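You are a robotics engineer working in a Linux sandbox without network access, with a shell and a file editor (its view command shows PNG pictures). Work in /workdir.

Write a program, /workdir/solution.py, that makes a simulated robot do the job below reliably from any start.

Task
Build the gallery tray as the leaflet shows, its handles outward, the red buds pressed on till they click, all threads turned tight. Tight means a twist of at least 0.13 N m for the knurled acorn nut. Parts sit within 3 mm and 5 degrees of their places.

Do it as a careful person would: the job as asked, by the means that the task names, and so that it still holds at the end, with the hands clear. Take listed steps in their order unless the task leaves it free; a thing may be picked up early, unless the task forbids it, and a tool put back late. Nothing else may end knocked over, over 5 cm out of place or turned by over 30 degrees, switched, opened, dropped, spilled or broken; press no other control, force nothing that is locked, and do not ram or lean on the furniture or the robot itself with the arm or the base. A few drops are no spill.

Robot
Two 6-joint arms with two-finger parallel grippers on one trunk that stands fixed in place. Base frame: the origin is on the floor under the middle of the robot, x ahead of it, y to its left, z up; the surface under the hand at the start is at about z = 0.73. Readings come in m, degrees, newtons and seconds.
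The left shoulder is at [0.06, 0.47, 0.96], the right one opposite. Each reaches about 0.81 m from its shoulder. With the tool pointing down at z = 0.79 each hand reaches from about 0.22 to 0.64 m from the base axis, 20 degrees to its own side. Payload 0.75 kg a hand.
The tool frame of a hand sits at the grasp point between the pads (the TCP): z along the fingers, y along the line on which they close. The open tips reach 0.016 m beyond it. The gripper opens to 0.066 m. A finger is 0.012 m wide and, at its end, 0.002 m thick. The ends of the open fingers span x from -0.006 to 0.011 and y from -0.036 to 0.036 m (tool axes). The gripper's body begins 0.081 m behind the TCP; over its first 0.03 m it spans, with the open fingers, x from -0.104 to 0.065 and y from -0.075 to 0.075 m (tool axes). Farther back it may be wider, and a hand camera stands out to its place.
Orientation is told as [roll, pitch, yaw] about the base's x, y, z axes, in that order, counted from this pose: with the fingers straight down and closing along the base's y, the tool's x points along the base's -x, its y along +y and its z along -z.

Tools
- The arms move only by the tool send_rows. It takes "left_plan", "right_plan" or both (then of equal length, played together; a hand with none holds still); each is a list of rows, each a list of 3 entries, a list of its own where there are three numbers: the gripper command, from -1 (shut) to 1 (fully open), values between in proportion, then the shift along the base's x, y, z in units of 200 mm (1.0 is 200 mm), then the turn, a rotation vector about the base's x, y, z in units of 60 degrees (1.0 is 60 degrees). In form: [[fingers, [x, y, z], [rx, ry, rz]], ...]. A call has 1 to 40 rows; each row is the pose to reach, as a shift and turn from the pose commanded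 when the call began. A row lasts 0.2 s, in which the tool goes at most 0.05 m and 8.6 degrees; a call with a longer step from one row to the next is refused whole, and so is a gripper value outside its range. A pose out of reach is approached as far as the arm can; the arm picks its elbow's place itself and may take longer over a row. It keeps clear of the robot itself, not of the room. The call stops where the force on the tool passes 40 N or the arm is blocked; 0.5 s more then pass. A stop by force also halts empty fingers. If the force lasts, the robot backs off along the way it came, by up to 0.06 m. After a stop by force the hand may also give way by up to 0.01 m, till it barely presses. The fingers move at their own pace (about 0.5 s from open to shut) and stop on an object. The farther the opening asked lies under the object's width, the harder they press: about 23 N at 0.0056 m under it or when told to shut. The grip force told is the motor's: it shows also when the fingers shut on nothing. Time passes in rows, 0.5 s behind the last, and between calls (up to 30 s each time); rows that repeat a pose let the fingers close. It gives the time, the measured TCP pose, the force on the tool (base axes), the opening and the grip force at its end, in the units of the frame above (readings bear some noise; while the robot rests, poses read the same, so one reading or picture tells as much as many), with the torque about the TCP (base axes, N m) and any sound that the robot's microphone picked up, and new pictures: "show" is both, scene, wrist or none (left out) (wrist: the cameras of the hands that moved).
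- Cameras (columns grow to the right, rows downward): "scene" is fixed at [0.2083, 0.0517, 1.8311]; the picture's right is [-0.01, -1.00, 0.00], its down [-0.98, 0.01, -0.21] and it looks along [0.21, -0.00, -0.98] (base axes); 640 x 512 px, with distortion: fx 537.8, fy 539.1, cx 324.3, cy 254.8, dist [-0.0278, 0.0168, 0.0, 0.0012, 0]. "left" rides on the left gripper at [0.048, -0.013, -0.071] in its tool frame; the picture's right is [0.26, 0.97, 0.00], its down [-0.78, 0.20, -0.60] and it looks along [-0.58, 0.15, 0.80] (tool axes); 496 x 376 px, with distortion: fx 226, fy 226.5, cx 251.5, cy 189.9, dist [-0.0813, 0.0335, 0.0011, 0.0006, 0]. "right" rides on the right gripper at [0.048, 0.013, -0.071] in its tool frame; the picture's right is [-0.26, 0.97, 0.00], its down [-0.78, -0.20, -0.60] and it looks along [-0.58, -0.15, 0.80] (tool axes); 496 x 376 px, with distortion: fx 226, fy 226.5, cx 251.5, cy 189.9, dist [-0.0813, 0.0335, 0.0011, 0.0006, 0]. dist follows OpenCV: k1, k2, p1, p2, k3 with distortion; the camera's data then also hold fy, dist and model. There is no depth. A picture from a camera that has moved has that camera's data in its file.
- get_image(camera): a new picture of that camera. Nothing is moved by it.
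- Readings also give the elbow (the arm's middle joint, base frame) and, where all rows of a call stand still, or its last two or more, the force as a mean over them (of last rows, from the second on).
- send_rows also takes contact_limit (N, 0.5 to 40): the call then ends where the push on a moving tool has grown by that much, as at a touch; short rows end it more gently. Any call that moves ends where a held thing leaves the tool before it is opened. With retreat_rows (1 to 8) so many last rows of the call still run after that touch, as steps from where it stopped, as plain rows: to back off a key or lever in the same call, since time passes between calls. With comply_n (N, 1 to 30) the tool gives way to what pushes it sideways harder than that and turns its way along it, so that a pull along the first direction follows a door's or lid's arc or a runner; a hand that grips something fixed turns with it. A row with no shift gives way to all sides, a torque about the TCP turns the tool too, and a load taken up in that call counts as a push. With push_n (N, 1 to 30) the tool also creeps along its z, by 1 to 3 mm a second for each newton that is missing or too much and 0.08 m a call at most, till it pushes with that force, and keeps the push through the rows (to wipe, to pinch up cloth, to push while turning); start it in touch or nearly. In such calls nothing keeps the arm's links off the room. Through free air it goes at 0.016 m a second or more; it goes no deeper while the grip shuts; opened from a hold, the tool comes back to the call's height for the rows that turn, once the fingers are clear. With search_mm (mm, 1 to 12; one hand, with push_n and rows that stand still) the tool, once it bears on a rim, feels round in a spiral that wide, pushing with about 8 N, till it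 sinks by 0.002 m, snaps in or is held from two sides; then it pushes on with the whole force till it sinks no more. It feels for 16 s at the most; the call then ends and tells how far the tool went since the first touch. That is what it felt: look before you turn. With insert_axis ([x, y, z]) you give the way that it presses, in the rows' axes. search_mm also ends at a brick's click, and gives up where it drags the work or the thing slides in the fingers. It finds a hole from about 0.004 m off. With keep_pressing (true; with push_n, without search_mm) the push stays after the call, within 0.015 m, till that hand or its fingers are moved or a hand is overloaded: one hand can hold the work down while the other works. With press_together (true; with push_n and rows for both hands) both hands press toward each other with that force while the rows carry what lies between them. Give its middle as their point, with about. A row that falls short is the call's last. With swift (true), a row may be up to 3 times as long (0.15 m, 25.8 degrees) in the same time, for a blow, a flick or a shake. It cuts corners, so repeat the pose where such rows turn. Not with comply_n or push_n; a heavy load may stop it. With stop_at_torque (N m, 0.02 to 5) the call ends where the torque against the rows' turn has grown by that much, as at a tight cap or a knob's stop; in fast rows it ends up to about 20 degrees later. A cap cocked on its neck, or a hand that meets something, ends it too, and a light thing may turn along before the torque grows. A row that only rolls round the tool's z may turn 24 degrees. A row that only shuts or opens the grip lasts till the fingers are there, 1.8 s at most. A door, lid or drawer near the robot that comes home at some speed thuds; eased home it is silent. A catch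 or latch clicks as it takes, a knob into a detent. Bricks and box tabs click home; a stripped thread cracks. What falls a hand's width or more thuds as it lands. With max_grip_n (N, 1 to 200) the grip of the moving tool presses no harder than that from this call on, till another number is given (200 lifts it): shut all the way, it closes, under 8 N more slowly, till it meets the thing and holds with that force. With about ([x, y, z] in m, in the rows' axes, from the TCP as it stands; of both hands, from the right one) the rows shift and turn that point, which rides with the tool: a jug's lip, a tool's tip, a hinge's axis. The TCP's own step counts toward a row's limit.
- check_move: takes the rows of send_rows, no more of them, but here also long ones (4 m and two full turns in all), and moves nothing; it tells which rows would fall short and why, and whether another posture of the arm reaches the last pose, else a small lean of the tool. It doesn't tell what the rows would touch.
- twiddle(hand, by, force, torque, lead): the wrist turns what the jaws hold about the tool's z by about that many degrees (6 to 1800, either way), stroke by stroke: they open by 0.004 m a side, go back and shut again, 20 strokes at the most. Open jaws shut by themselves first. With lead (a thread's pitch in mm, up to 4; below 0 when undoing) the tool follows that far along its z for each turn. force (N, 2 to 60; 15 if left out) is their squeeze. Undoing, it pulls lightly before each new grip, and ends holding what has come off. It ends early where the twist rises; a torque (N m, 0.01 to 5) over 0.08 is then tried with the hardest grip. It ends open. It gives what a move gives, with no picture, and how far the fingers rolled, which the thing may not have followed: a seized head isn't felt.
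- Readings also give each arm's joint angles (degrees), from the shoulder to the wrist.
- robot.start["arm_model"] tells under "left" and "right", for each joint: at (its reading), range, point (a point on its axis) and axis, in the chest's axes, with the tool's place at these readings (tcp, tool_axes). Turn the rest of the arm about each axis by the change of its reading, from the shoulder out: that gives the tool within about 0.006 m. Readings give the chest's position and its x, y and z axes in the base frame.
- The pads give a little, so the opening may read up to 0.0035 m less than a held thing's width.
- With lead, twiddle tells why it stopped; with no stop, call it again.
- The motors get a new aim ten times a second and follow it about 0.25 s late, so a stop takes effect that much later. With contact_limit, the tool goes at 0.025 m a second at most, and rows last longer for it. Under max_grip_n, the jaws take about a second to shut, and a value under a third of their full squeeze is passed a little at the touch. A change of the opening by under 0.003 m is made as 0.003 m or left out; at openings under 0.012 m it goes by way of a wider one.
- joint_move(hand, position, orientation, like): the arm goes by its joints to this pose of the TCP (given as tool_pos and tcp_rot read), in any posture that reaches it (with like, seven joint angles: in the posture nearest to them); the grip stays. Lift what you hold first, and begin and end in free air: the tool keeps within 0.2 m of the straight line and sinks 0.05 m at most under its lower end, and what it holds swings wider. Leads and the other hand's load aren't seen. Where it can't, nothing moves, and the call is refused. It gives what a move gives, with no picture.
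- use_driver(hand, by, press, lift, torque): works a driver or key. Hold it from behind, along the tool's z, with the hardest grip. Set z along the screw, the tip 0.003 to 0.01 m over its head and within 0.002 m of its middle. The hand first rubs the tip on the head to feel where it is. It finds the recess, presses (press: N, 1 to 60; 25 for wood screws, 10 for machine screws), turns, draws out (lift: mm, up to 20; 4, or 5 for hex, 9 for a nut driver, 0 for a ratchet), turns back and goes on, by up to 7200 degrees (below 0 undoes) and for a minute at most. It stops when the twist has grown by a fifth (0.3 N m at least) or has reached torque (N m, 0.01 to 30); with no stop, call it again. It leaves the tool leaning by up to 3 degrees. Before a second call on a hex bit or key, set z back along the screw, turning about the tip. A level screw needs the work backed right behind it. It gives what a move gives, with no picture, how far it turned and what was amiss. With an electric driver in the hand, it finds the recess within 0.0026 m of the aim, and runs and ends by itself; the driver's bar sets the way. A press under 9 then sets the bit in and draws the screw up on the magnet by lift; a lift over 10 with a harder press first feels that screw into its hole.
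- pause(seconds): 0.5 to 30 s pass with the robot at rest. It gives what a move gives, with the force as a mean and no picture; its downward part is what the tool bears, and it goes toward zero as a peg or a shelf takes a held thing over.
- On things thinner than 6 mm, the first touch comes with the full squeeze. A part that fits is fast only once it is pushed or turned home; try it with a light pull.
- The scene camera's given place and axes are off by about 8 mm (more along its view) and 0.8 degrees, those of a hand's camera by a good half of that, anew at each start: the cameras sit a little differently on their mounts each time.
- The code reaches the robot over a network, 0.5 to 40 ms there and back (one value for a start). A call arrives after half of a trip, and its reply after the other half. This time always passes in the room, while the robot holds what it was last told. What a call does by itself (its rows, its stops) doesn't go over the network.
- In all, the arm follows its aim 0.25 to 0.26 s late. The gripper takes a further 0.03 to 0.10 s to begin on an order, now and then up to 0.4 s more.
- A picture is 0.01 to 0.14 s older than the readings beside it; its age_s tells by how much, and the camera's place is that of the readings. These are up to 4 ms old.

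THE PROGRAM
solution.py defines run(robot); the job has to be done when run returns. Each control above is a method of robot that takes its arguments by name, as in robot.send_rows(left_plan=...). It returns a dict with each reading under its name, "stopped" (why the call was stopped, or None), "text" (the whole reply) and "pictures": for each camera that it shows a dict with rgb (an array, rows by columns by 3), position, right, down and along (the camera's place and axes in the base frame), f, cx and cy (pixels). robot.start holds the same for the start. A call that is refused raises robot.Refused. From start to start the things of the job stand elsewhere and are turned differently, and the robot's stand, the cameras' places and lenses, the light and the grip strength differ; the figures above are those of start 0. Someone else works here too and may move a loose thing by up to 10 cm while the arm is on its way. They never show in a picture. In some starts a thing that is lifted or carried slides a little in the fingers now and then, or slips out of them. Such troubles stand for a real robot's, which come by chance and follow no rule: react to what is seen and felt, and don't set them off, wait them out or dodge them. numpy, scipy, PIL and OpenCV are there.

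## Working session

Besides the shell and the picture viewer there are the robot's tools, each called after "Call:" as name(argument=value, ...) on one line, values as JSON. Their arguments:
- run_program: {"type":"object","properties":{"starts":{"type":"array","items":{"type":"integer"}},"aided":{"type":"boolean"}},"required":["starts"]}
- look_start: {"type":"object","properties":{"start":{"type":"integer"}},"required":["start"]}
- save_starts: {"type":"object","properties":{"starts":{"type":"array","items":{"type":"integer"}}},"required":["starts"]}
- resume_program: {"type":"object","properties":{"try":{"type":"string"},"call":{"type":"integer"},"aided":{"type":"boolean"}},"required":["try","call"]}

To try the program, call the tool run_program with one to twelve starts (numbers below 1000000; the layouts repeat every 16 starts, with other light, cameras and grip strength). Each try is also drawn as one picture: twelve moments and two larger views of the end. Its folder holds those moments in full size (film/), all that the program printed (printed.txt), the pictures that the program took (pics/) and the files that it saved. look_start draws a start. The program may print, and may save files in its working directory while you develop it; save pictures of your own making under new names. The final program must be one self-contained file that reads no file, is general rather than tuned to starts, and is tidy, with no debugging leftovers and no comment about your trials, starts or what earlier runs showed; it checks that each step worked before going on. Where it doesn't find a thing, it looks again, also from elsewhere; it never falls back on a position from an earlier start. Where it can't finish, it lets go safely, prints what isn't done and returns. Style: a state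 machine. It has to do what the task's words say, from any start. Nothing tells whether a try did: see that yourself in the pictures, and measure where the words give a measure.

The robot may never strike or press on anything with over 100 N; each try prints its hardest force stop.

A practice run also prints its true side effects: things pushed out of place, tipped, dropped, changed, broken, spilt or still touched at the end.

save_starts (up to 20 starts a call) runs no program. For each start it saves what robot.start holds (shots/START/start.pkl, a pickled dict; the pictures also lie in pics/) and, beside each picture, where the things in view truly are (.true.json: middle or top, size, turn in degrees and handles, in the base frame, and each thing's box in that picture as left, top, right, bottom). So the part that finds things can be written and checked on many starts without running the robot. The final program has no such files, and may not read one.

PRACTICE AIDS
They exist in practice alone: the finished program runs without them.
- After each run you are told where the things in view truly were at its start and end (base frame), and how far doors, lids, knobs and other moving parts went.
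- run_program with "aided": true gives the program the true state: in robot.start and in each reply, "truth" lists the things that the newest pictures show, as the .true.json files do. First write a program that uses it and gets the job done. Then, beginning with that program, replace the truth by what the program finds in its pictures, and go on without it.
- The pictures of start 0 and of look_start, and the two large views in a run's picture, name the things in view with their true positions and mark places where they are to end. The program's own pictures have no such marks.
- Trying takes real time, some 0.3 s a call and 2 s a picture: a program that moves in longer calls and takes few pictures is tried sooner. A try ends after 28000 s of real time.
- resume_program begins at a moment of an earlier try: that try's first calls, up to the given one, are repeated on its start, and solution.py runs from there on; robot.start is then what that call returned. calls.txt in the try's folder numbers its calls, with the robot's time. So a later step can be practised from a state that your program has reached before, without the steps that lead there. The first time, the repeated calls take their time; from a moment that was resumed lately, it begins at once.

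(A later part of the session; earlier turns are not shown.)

```bash
cd /workdir && ls -la && ls -la src v | head -100 && tail -5 v/tr1.txt
```

```text
total 592
drwxr-xr-x 10 agent agent   4096 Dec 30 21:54 .
drwxr-xr-x 22 root  root    4096 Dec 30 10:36 ..
drwxr-xr-x  2 agent agent   4096 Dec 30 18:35 __pycache__
-rw-r--r--  1 agent agent   5497 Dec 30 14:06 arm.py
-rw-r--r--  1 agent agent   1737 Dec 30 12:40 base0.py
-rw-r--r--  1 agent agent    712 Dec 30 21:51 build.py
-rw-r--r--  1 agent agent 356769 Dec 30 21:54 core.py
drwxr-xr-x  2 agent agent  40960 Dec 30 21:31 ds
-rw-r--r--  1 agent agent   5356 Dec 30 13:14 efit.py
-rw-r--r--  1 agent agent   2289 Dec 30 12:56 fing0.py
-rw-r--r--  1 agent agent   1590 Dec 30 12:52 g0.py
-rw-r--r--  1 agent agent   1191 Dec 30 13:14 kin.py
-rw-r--r--  1 agent agent   6631 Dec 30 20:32 l1.py
-rw-r--r--  1 agent agent   2131 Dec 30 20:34 l2.py
-rw-r--r--  1 agent agent   1028 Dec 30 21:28 l3.py
-rw-r--r--  1 agent agent   4047 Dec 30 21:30 l4.py
-rw-r--r--  1 agent agent   3224 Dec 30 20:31 lab.py
-rw-r--r--  1 agent agent   1465 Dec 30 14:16 lay.py
-rw-r--r--  1 agent agent  11702 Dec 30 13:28 mdl.py
-rw-r--r--  1 agent agent    594 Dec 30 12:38 mont.py
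-rw-r--r--  1 agent agent    943 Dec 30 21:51 o1.py
drwxr-xr-x  2 agent agent   4096 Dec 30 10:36 pics
drwxr-xr-x 37 agent agent   4096 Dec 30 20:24 runs
drwxr-xr-x 18 agent agent   4096 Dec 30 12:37 shots
-rw-r--r--  1 agent agent   8449 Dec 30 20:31 shp.py
-rw-r--r--  1 agent agent   1006 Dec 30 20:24 solution.py
drwxr-xr-x  2 agent agent   4096 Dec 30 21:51 src
drwxr-xr-x  3 agent agent   4096 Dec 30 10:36 start0
-rw-r--r--  1 agent agent   1026 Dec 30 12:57 t1.py
-rw-r--r--  1 agent agent    913 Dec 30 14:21 t10.py
-rw-r--r--  1 agent agent   3128 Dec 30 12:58 t2.py
-rw-r--r--  1 agent agent   2639 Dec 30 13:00 t3.py
-rw-r--r--  1 agent agent   1215 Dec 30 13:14 t4.py
-rw-r--r--  1 agent agent   2427 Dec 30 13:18 t5.py
-rw-r--r--  1 agent agent    598 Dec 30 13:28 t6.py
-rw-r--r--  1 agent agent   1075 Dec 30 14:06 t7.py
-rw-r--r--  1 agent agent   2083 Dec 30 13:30 t8.py
-rw-r--r--  1 agent agent   1255 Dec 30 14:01 t9.py
-rw-r--r--  1 agent agent   8110 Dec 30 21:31 train.py
drwxr-xr-x  2 agent agent   4096 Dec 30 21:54 v
-rw-r--r--  1 agent agent   3001 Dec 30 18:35 xp.py
src:
total 68
drwxr-xr-x  2 agent agent  4096 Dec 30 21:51 .
drwxr-xr-x 10 agent agent  4096 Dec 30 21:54 ..
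-rw-r--r--  1 agent agent  1406 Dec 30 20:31 a_geom.py
-rw-r--r--  1 agent agent  8780 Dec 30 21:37 b_models.py
-rw-r--r--  1 agent agent 10962 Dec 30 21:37 c_view.py
-rw-r--r--  1 agent agent 17042 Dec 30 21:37 d_world.py
-rw-r--r--  1 agent agent 10917 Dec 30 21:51 e_arm.py

v:
total 1173616
drwxr-xr-x  2 agent agent     4096 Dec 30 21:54 .
drwxr-xr-x 10 agent agent     4096 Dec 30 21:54 ..
-rw-r--r--  1 agent agent 11910415 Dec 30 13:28 003_start0.pkl
-rw-r--r--  1 agent agent 31758348 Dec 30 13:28 004_start16.pkl
-rw-r--r--  1 agent agent 34026795 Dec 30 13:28 004_start17.pkl
-rw-r--r--  1 agent agent 31758323 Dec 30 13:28 004_start18.pkl
-rw-r--r--  1 agent agent 31759359 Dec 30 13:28 004_start19.pkl
-rw-r--r--  1 agent agent 34030603 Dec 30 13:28 005_start20.pkl
-rw-r--r--  1 agent agent 28354589 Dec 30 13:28 005_start21.pkl
-rw-r--r--  1 agent agent 36297250 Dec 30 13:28 005_start22.pkl
-rw-r--r--  1 agent agent 35162042 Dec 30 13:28 005_start23.pkl
-rw-r--r--  1 agent agent 34032436 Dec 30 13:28 005_start24.pkl
-rw-r--r--  1 agent agent 36298744 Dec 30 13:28 005_start25.pkl
-rw-r--r--  1 agent agent 31759191 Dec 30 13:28 005_start26.pkl
-rw-r--r--  1 agent agent 34027391 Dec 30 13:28 005_start27.pkl
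-rw-r--r--  1 agent agent 31758131 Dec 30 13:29 005_start28.pkl
-rw-r--r--  1 agent agent 30625373 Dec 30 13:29 005_start29.pkl
-rw-r--r--  1 agent agent 28355488 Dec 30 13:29 005_start30.pkl
-rw-r--r--  1 agent agent 32894079 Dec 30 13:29 005_start31.pkl
-rw-r--r--  1 agent agent     1284 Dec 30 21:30 G.pkl
-rw-r--r--  1 agent agent 12292465 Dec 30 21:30 L003_start0.pkl
-rw-r--r--  1 agent agent 34754818 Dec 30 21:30 L004_start16.pkl
-rw-r--r--  1 agent agent 36463351 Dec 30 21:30 L004_start17.pkl
-rw-r--r--  1 agent agent 34381203 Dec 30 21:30 L004_start18.pkl
-rw-r--r--  1 agent agent 34010074 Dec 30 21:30 L004_start19.pkl
-rw-r--r--  1 agent agent 37399846 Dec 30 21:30 L005_start20.pkl
-rw-r--r--  1 agent agent 31163672 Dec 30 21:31 L005_start21.pkl
-rw-r--r--  1 agent agent 38922222 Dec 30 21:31 L005_start22.pkl
-rw-r--r--  1 agent agent 38159318 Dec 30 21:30 L005_start23.pkl
-rw-r--r--  1 agent agent 37028599 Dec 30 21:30 L005_start24.pkl
-rw-r--r--  1 agent agent 38738126 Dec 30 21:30 L005_start25.pkl
-rw-r--r--  1 agent agent 34756335 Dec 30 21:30 L005_start26.pkl
-rw-r--r--  1 agent agent 36650999 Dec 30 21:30 L005_start27.pkl
-rw-r--r--  1 agent agent 34942272 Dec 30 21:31 L005_start28.pkl
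-rw-r--r--  1 agent agent 33062124 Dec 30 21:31 L005_start29.pkl
-rw-r--r--  1 agent agent 30418424 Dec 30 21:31 L005_start30.pkl
-rw-r--r--  1 agent agent 37009374 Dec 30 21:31 L005_start31.pkl
-rw-r--r--  1 agent agent  1780536 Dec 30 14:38 a.png
-rw-r--r--  1 agent agent      521 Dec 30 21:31 a.txt
-rw-r--r--  1 agent agent   867515 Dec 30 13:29 arm.pkl
-rw-r--r--  1 agent agent   318253 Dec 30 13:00 b.png
-rw-r--r--  1 agent agent      659 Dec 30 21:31 b.txt
-rw-r--r--  1 agent agent 77729780 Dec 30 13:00 ba.pkl
-rw-r--r--  1 agent agent  3617667 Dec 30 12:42 c.png
-rw-r--r--  1 agent agent        9 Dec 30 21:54 current
-rw-r--r--  1 agent agent  1111837 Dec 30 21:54 m.png
-rw-r--r--  1 agent agent     9347 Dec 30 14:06 off.pkl
-rw-r--r--  1 agent agent     1375 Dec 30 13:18 t4a.txt
-rw-r--r--  1 agent agent     1229 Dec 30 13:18 t4b.txt
-rw-r--r--  1 agent agent      520 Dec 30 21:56 tr1.txt
-rw-r--r--  1 agent agent  1272684 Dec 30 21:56 w1.pkl
5538 0.8 [0.4754 0.8199]
5949 0.85 [0.4662 0.8239]
6340 0.9 [0.4498 0.8296]
6712 0.95 [0.4291 0.8366]
done 7069
```

```bash
cd /workdir && cat src/a_geom.py src/b_models.py
```

```text
import base64
import zlib

import cv2
import numpy as np
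from scipy.spatial.transform import Rotation

MM = 1e-3
DEG = np.pi / 180
UP = np.array([0., 0., 1.])


# ---------------------------------------------------------------- geometry

def unit(v):
    return v / np.maximum(np.linalg.norm(v, axis=-1, keepdims=True), 1e-12)


def norm(v):
    return float(np.linalg.norm(v))


def turn(vector):
    """Rotation matrix of a rotation vector."""
    return cv2.Rodrigues(np.asarray(vector, float))[0]


def turn_of(R):
    """Rotation vector of a rotation matrix."""
    return Rotation.from_matrix(R).as_rotvec()


def rot_y(a):
    c, s = np.cos(a), np.sin(a)
    return np.array([[c, 0, s], [0, 1, 0], [-s, 0, c]])


def rot_z(a):
    c, s = np.cos(a), np.sin(a)
    return np.array([[c, -s, 0], [s, c, 0], [0, 0, 1]])


def skew(v):
    return np.array([[0, -v[2], v[1]], [v[2], 0, -v[0]], [-v[1], v[0], 0]])


def swing(a, b):
    """The smallest rotation that takes direction a to direction b."""
    axis = np.cross(a, b)
    if norm(axis) < 1e-9:
        axis = np.cross(a, [.6, .48, .64]) * 1e-9
    return turn(unit(axis) * np.arctan2(norm(axis), a @ b))


def heading(v):
    return np.arctan2(v[1], v[0])


def level(angle):
    """The level direction with this heading."""
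    return np.array([np.cos(angle), np.sin(angle), 0.])


def tilt_of(R):
    return np.arccos(np.clip(R[2, 2], -1, 1))


# ---------------------------------------------------------------- the parts' shapes

(OTHER, FINGER, MAT, FRAME_TOP, FRAME_SIDE, STUD, FLOOR, RIM, RAIL_TOP, RAIL_SIDE, HANDLE_TOP, HANDLE_SIDE, LOOP,
 BALUSTER_SIDE, BALUSTER_END, ROSETTE_FACE, ROSETTE_SIDE, NUT_SIDE, NUT_BASE, NUT_DOME, BUD_SIDE, BUD_BASE,
 HOLE) = range(23)


class Surface:
    """A skin of quads over rows of points (mm), with a picture class for each band between two rows."""

    def __init__(self, rows, classes, spacing=3.):
        rows = np.array(rows, float) * MM
        bands, around = rows.shape[0] - 1, rows.shape[1]
        ahead = np.roll(rows, -1, 1)
        self.quads = np.stack([rows[:-1], ahead[:-1], ahead[1:], rows[1:]], 2).reshape(-1, 4, 3)
        self.normals = unit(np.cross(self.quads[:, 2] - self.quads[:, 0], self.quads[:, 3] - self.quads[:, 1]))
        self.offsets = (self.normals * self.quads.mean(1)).sum(1)
        self.classes = np.repeat(np.broadcast_to(classes, bands), around)
        self.centre = (rows.min((0, 1)) + rows.max((0, 1))) / 2
        self.radius = np.linalg.norm(rows - self.centre, axis=2).max()
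        face = np.arange(bands * around).reshape(bands, around)
        rim = np.pad(face, ((1, 1), (0, 0)), constant_values=-1)
        sides = np.c_[np.r_[rim[:-1].ravel(), face.ravel()], np.r_[rim[1:].ravel(), np.roll(face, 1, 1).ravel()]]
        starts = np.r_[rows.reshape(-1, 3), rows[:-1].reshape(-1, 3)]
        spans = np.r_[ahead.reshape(-1, 3), rows[1:].reshape(-1, 3)] - starts
        pieces = np.ceil(np.linalg.norm(spans, axis=1) / (spacing * MM) - 1e-6).astype(int)
        edge = np.repeat(np.arange(len(spans)), pieces)
        rank = np.arange(len(edge)) - np.repeat(np.cumsum(pieces) - pieces, pieces)
        self.spans = spans[edge] / pieces[edge, None]
        self.points = starts[edge] + self.spans * (rank[:, None] + .5)
        self.sides = sides[edge]

    def outline(self, eye):
        """Which edge pieces are a silhouette or a border between classes from this eye."""
        shown = np.r_[np.where(self.normals @ eye > self.offsets + 1e-7, self.classes, -1), -1][self.sides]
        return shown[:, 0] != shown[:, 1]

    def cast(self, eye, rays):
        """The rays that meet the surface, with the distance and the class of each."""
        to = self.centre - eye
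        reach = to @ to - self.radius ** 2
        near = np.flatnonzero(rays @ to > np.sqrt(reach)) if reach > 0 else np.arange(len(rays))
        height = self.offsets - self.normals @ eye
        front = np.flatnonzero(height < -1e-7)
        if not len(near) or not len(front):
            return near[:0], np.zeros(0), near[:0]
        corners = self.quads[front] - eye
        walls = np.cross(corners, np.roll(corners, -1, 1)).astype('f4')
        picked = rays[near].astype('f4')
        inside = picked @ walls[:, 0].T <= 1e-12
        for k in (1, 2, 3):
            inside &= picked @ walls[:, k].T <= 1e-12
        ray, face = np.nonzero(inside)
        ray, face = near[ray], front[face]
        distance = height[face] / np.minimum((rays[ray] * self.normals[face]).sum(1), -1e-9)
        order = np.argsort(-distance)
        return ray[order], distance[order], self.classes[face[order]]


def lathe(profile, classes, at=(0, 0), around=24):
    """A solid of revolution from (radius, height) pairs that run from below, round the outside, to the top."""
    angles = np.arange(around) * 2 * np.pi / around
    grow = 1 + (1 - np.cos(np.pi / around)) * 2 / 3
    return Surface([np.c_[at[0] + grow * r * np.cos(angles), at[1] + grow * r * np.sin(angles), np.full(around, z)]
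                    for r, z in profile], classes)


def hole(radius, height, at=(0, 0), down=False):
    return lathe([(0, height - .05), (radius, height - .05)] if down else [(radius, height + .05), (0, height + .05)],
                 HOLE, at, 12)


def slab(profile, classes, spacing=3.):
    """The like of a lathe for rounded oblongs: (half length, half width, corner radius, height)."""
    quarter = np.repeat(np.arange(4), 5)
    angles = (quarter + np.tile(np.linspace(0, 1, 5), 4)) * np.pi / 2
    sx, sy = np.array([1, -1, -1, 1])[quarter], np.array([1, 1, -1, -1])[quarter]
    return Surface([np.c_[sx * (a - r) + r * np.cos(angles), sy * (b - r) + r * np.sin(angles), np.full(20, z)]
                    for a, b, r, z in profile], classes, spacing)


def band(outer, inner, low, high, side, top):
    return slab([(*outer, low), (*outer, high), (*inner, high), (*inner, low)], [side, top, side])


def tube(path, radii):
    path = np.array(path, float)
    along = unit(np.gradient(path, axis=0))
    across = unit(np.cross(along[0], along[len(path) // 2]))
    angles = np.arange(10)[:, None] * np.pi / 5
    return Surface([p + r * (np.cos(angles) * across + np.sin(angles) * np.cross(t, across))
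                    for p, t, r in zip(path, along, radii)], LOOP)


def finger(side):
    rows = [[(x, side * y, z) for x, y in ((far, pad), (near, pad), (near, back), (far, back))][::-side]
            for z, far, near, pad, back in ((-25, -15.7, 17, 4.1, 19.9), (16.2, -.72, 9.1, 0, 2.05), (16.2, 4, 4, 1, 1))]
    return Surface([r[::-1] for r in rows], FINGER, 2.)


CORNER_STUDS = [(112, 45), (-112, 45), (-112, -45), (112, -45)]
MIDDLE_STUDS = [(0, 72), (0, -72)]
STUDS = CORNER_STUDS + MIDDLE_STUDS
HALF_LOOP = [(2.2, 26.9, 6.6), (16.3, 25.7, 15.4), (26.9, 19.2, 23.1), (32.1, 11.3, 26.1)]
HALF_BALUSTER = [(0, 0), (8.58, 0), (8.58, 2.5), (5.67, 5.2), (7.64, 10)]
SHAPES = {
    'mat': [slab([(435.4, 160.3, .1, 0), (0, 0, 0, 0)], MAT, 6.)],
    'frame': [band((120.2, 80.2, 12.3), (103.8, 63.8, 5.8), 14.5, 22, FRAME_SIDE, FRAME_TOP)]
    + [lathe([(2.7, 22), (2.7, 66.2), (2.93, 66.5), (2.93, 76.8), (2, 78), (0, 78)], STUD, at, 12)
       for at in CORNER_STUDS]
    + [lathe([(2.6, 22), (2.6, 74.4), (1.5, 75.6), (0, 75.6)], STUD, at, 12) for at in MIDDLE_STUDS]
    + [lathe([(4.7, 0), (8.2, 3), (9.4, 6), (8.2, 9), (5.7, 14.5)], FRAME_SIDE, (x, y), 12)
       for x in (109, -109) for y in (69, -69)],
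    'plate': [slab([(132.6, 92.5, 4.9, 0), (132.6, 92.5, 4.9, 14), (130.5, 90.4, 2.8, 14), (130.5, 90.4, 2.8, 2.5),
                    (0, 0, 0, 2.5)], [RIM, RIM, RIM, FLOOR])] + [hole(3.5, 2.5, at) for at in STUDS],
    'rail': [band((124.85, 79.1, 10.5), (104.4, 64.5, 5), 0, 8, RAIL_SIDE, RAIL_TOP)]
    + [hole(3.4, 8, at) for at in STUDS],
    'handle': [slab([(9.6, 55.1, 8, 0), (9.6, 55.1, 8, 8), (0, 0, 0, 8)], [HANDLE_SIDE, HANDLE_TOP]),
               hole(3.5, 8, (0, 45)), hole(3.5, 8, (0, -45)),
               tube(HALF_LOOP + [(34.6, 0, 27.5)] + [(x, -y, z) for x, y, z in HALF_LOOP[::-1]],
                    [2.9, 3.4, 3.5, 3.9, 4.5, 3.9, 3.5, 3.4, 2.9])],
    'baluster': [lathe(HALF_BALUSTER + [(7.9, 15)] + [(r, 30 - z) for r, z in HALF_BALUSTER[::-1]],
                       [BALUSTER_END] + [BALUSTER_SIDE] * 8 + [BALUSTER_END]), hole(3.9, 30), hole(3.9, 0, down=True)],
    'rosette': [lathe([(0, 0), (11.8, 0), (11.8, 8), (0, 8)], [ROSETTE_FACE, ROSETTE_SIDE, ROSETTE_FACE]),
                hole(3.9, 8), hole(3.9, 0, down=True)],
    'nut': [lathe([(0, 0), (9.1, 0), (9.1, 14.2), (7, 14.2), (5.6, 19.5), (3.6, 22.5), (0, 24.1)],
                  [NUT_BASE, NUT_SIDE] + [NUT_DOME] * 4), hole(4, 0, down=True)],
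    'bud': [lathe([(0, 0), (7.4, 0), (7.9, 4), (7.6, 9), (6.1, 14), (2.9, 18), (0, 20.2)], [BUD_BASE] + [BUD_SIDE] * 5),
            hole(3.6, 0, down=True)],
    'finger+': [finger(1)],
    'finger-': [finger(-1)],
}
CLASSES = {kind: sorted({int(c) for s in shape for c in s.classes} - {HOLE}) for kind, shape in SHAPES.items()}
CLOUDS = {kind: np.concatenate([s.points for s in shape]) for kind, shape in SHAPES.items()}
COUNT = {'frame': 1, 'plate': 1, 'rail': 1, 'handle': 2, 'baluster': 6, 'nut': 4, 'rosette': 2, 'bud': 2}
RADIUS = {'baluster': 8.5 * MM, 'nut': 9.1 * MM, 'rosette': 12 * MM, 'bud': 7.9 * MM}
HEIGHT = {'baluster': 30 * MM, 'nut': 24 * MM, 'rosette': 8 * MM, 'bud': 20 * MM}
RESTING_TILTS = {'baluster': (90,), 'nut': (90, 122), 'rosette': (22, 43, 90), 'bud': (90, 110)}
TABLE_TOP = .73
MAT_TOP = .74
BOARD = np.array([438, 164]) * MM


def cast(models, eye, rays):
    """For each ray the distance, class and index of the nearest of the models (kind, R, p) that it meets."""
    distance, classes, which = np.full(len(rays), 9.), np.zeros(len(rays), int), np.full(len(rays), -1)
    for index, (kind, R, p) in enumerate(models):
        own_eye, own_rays = (eye - p) @ R, rays @ R
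        for surface in SHAPES[kind]:
            ray, far, met = surface.cast(own_eye, own_rays)
            nearer = far < distance[ray]
            ray = ray[nearer]
            distance[ray], classes[ray], which[ray] = far[nearer], met[nearer], index
    return distance, classes, which
```

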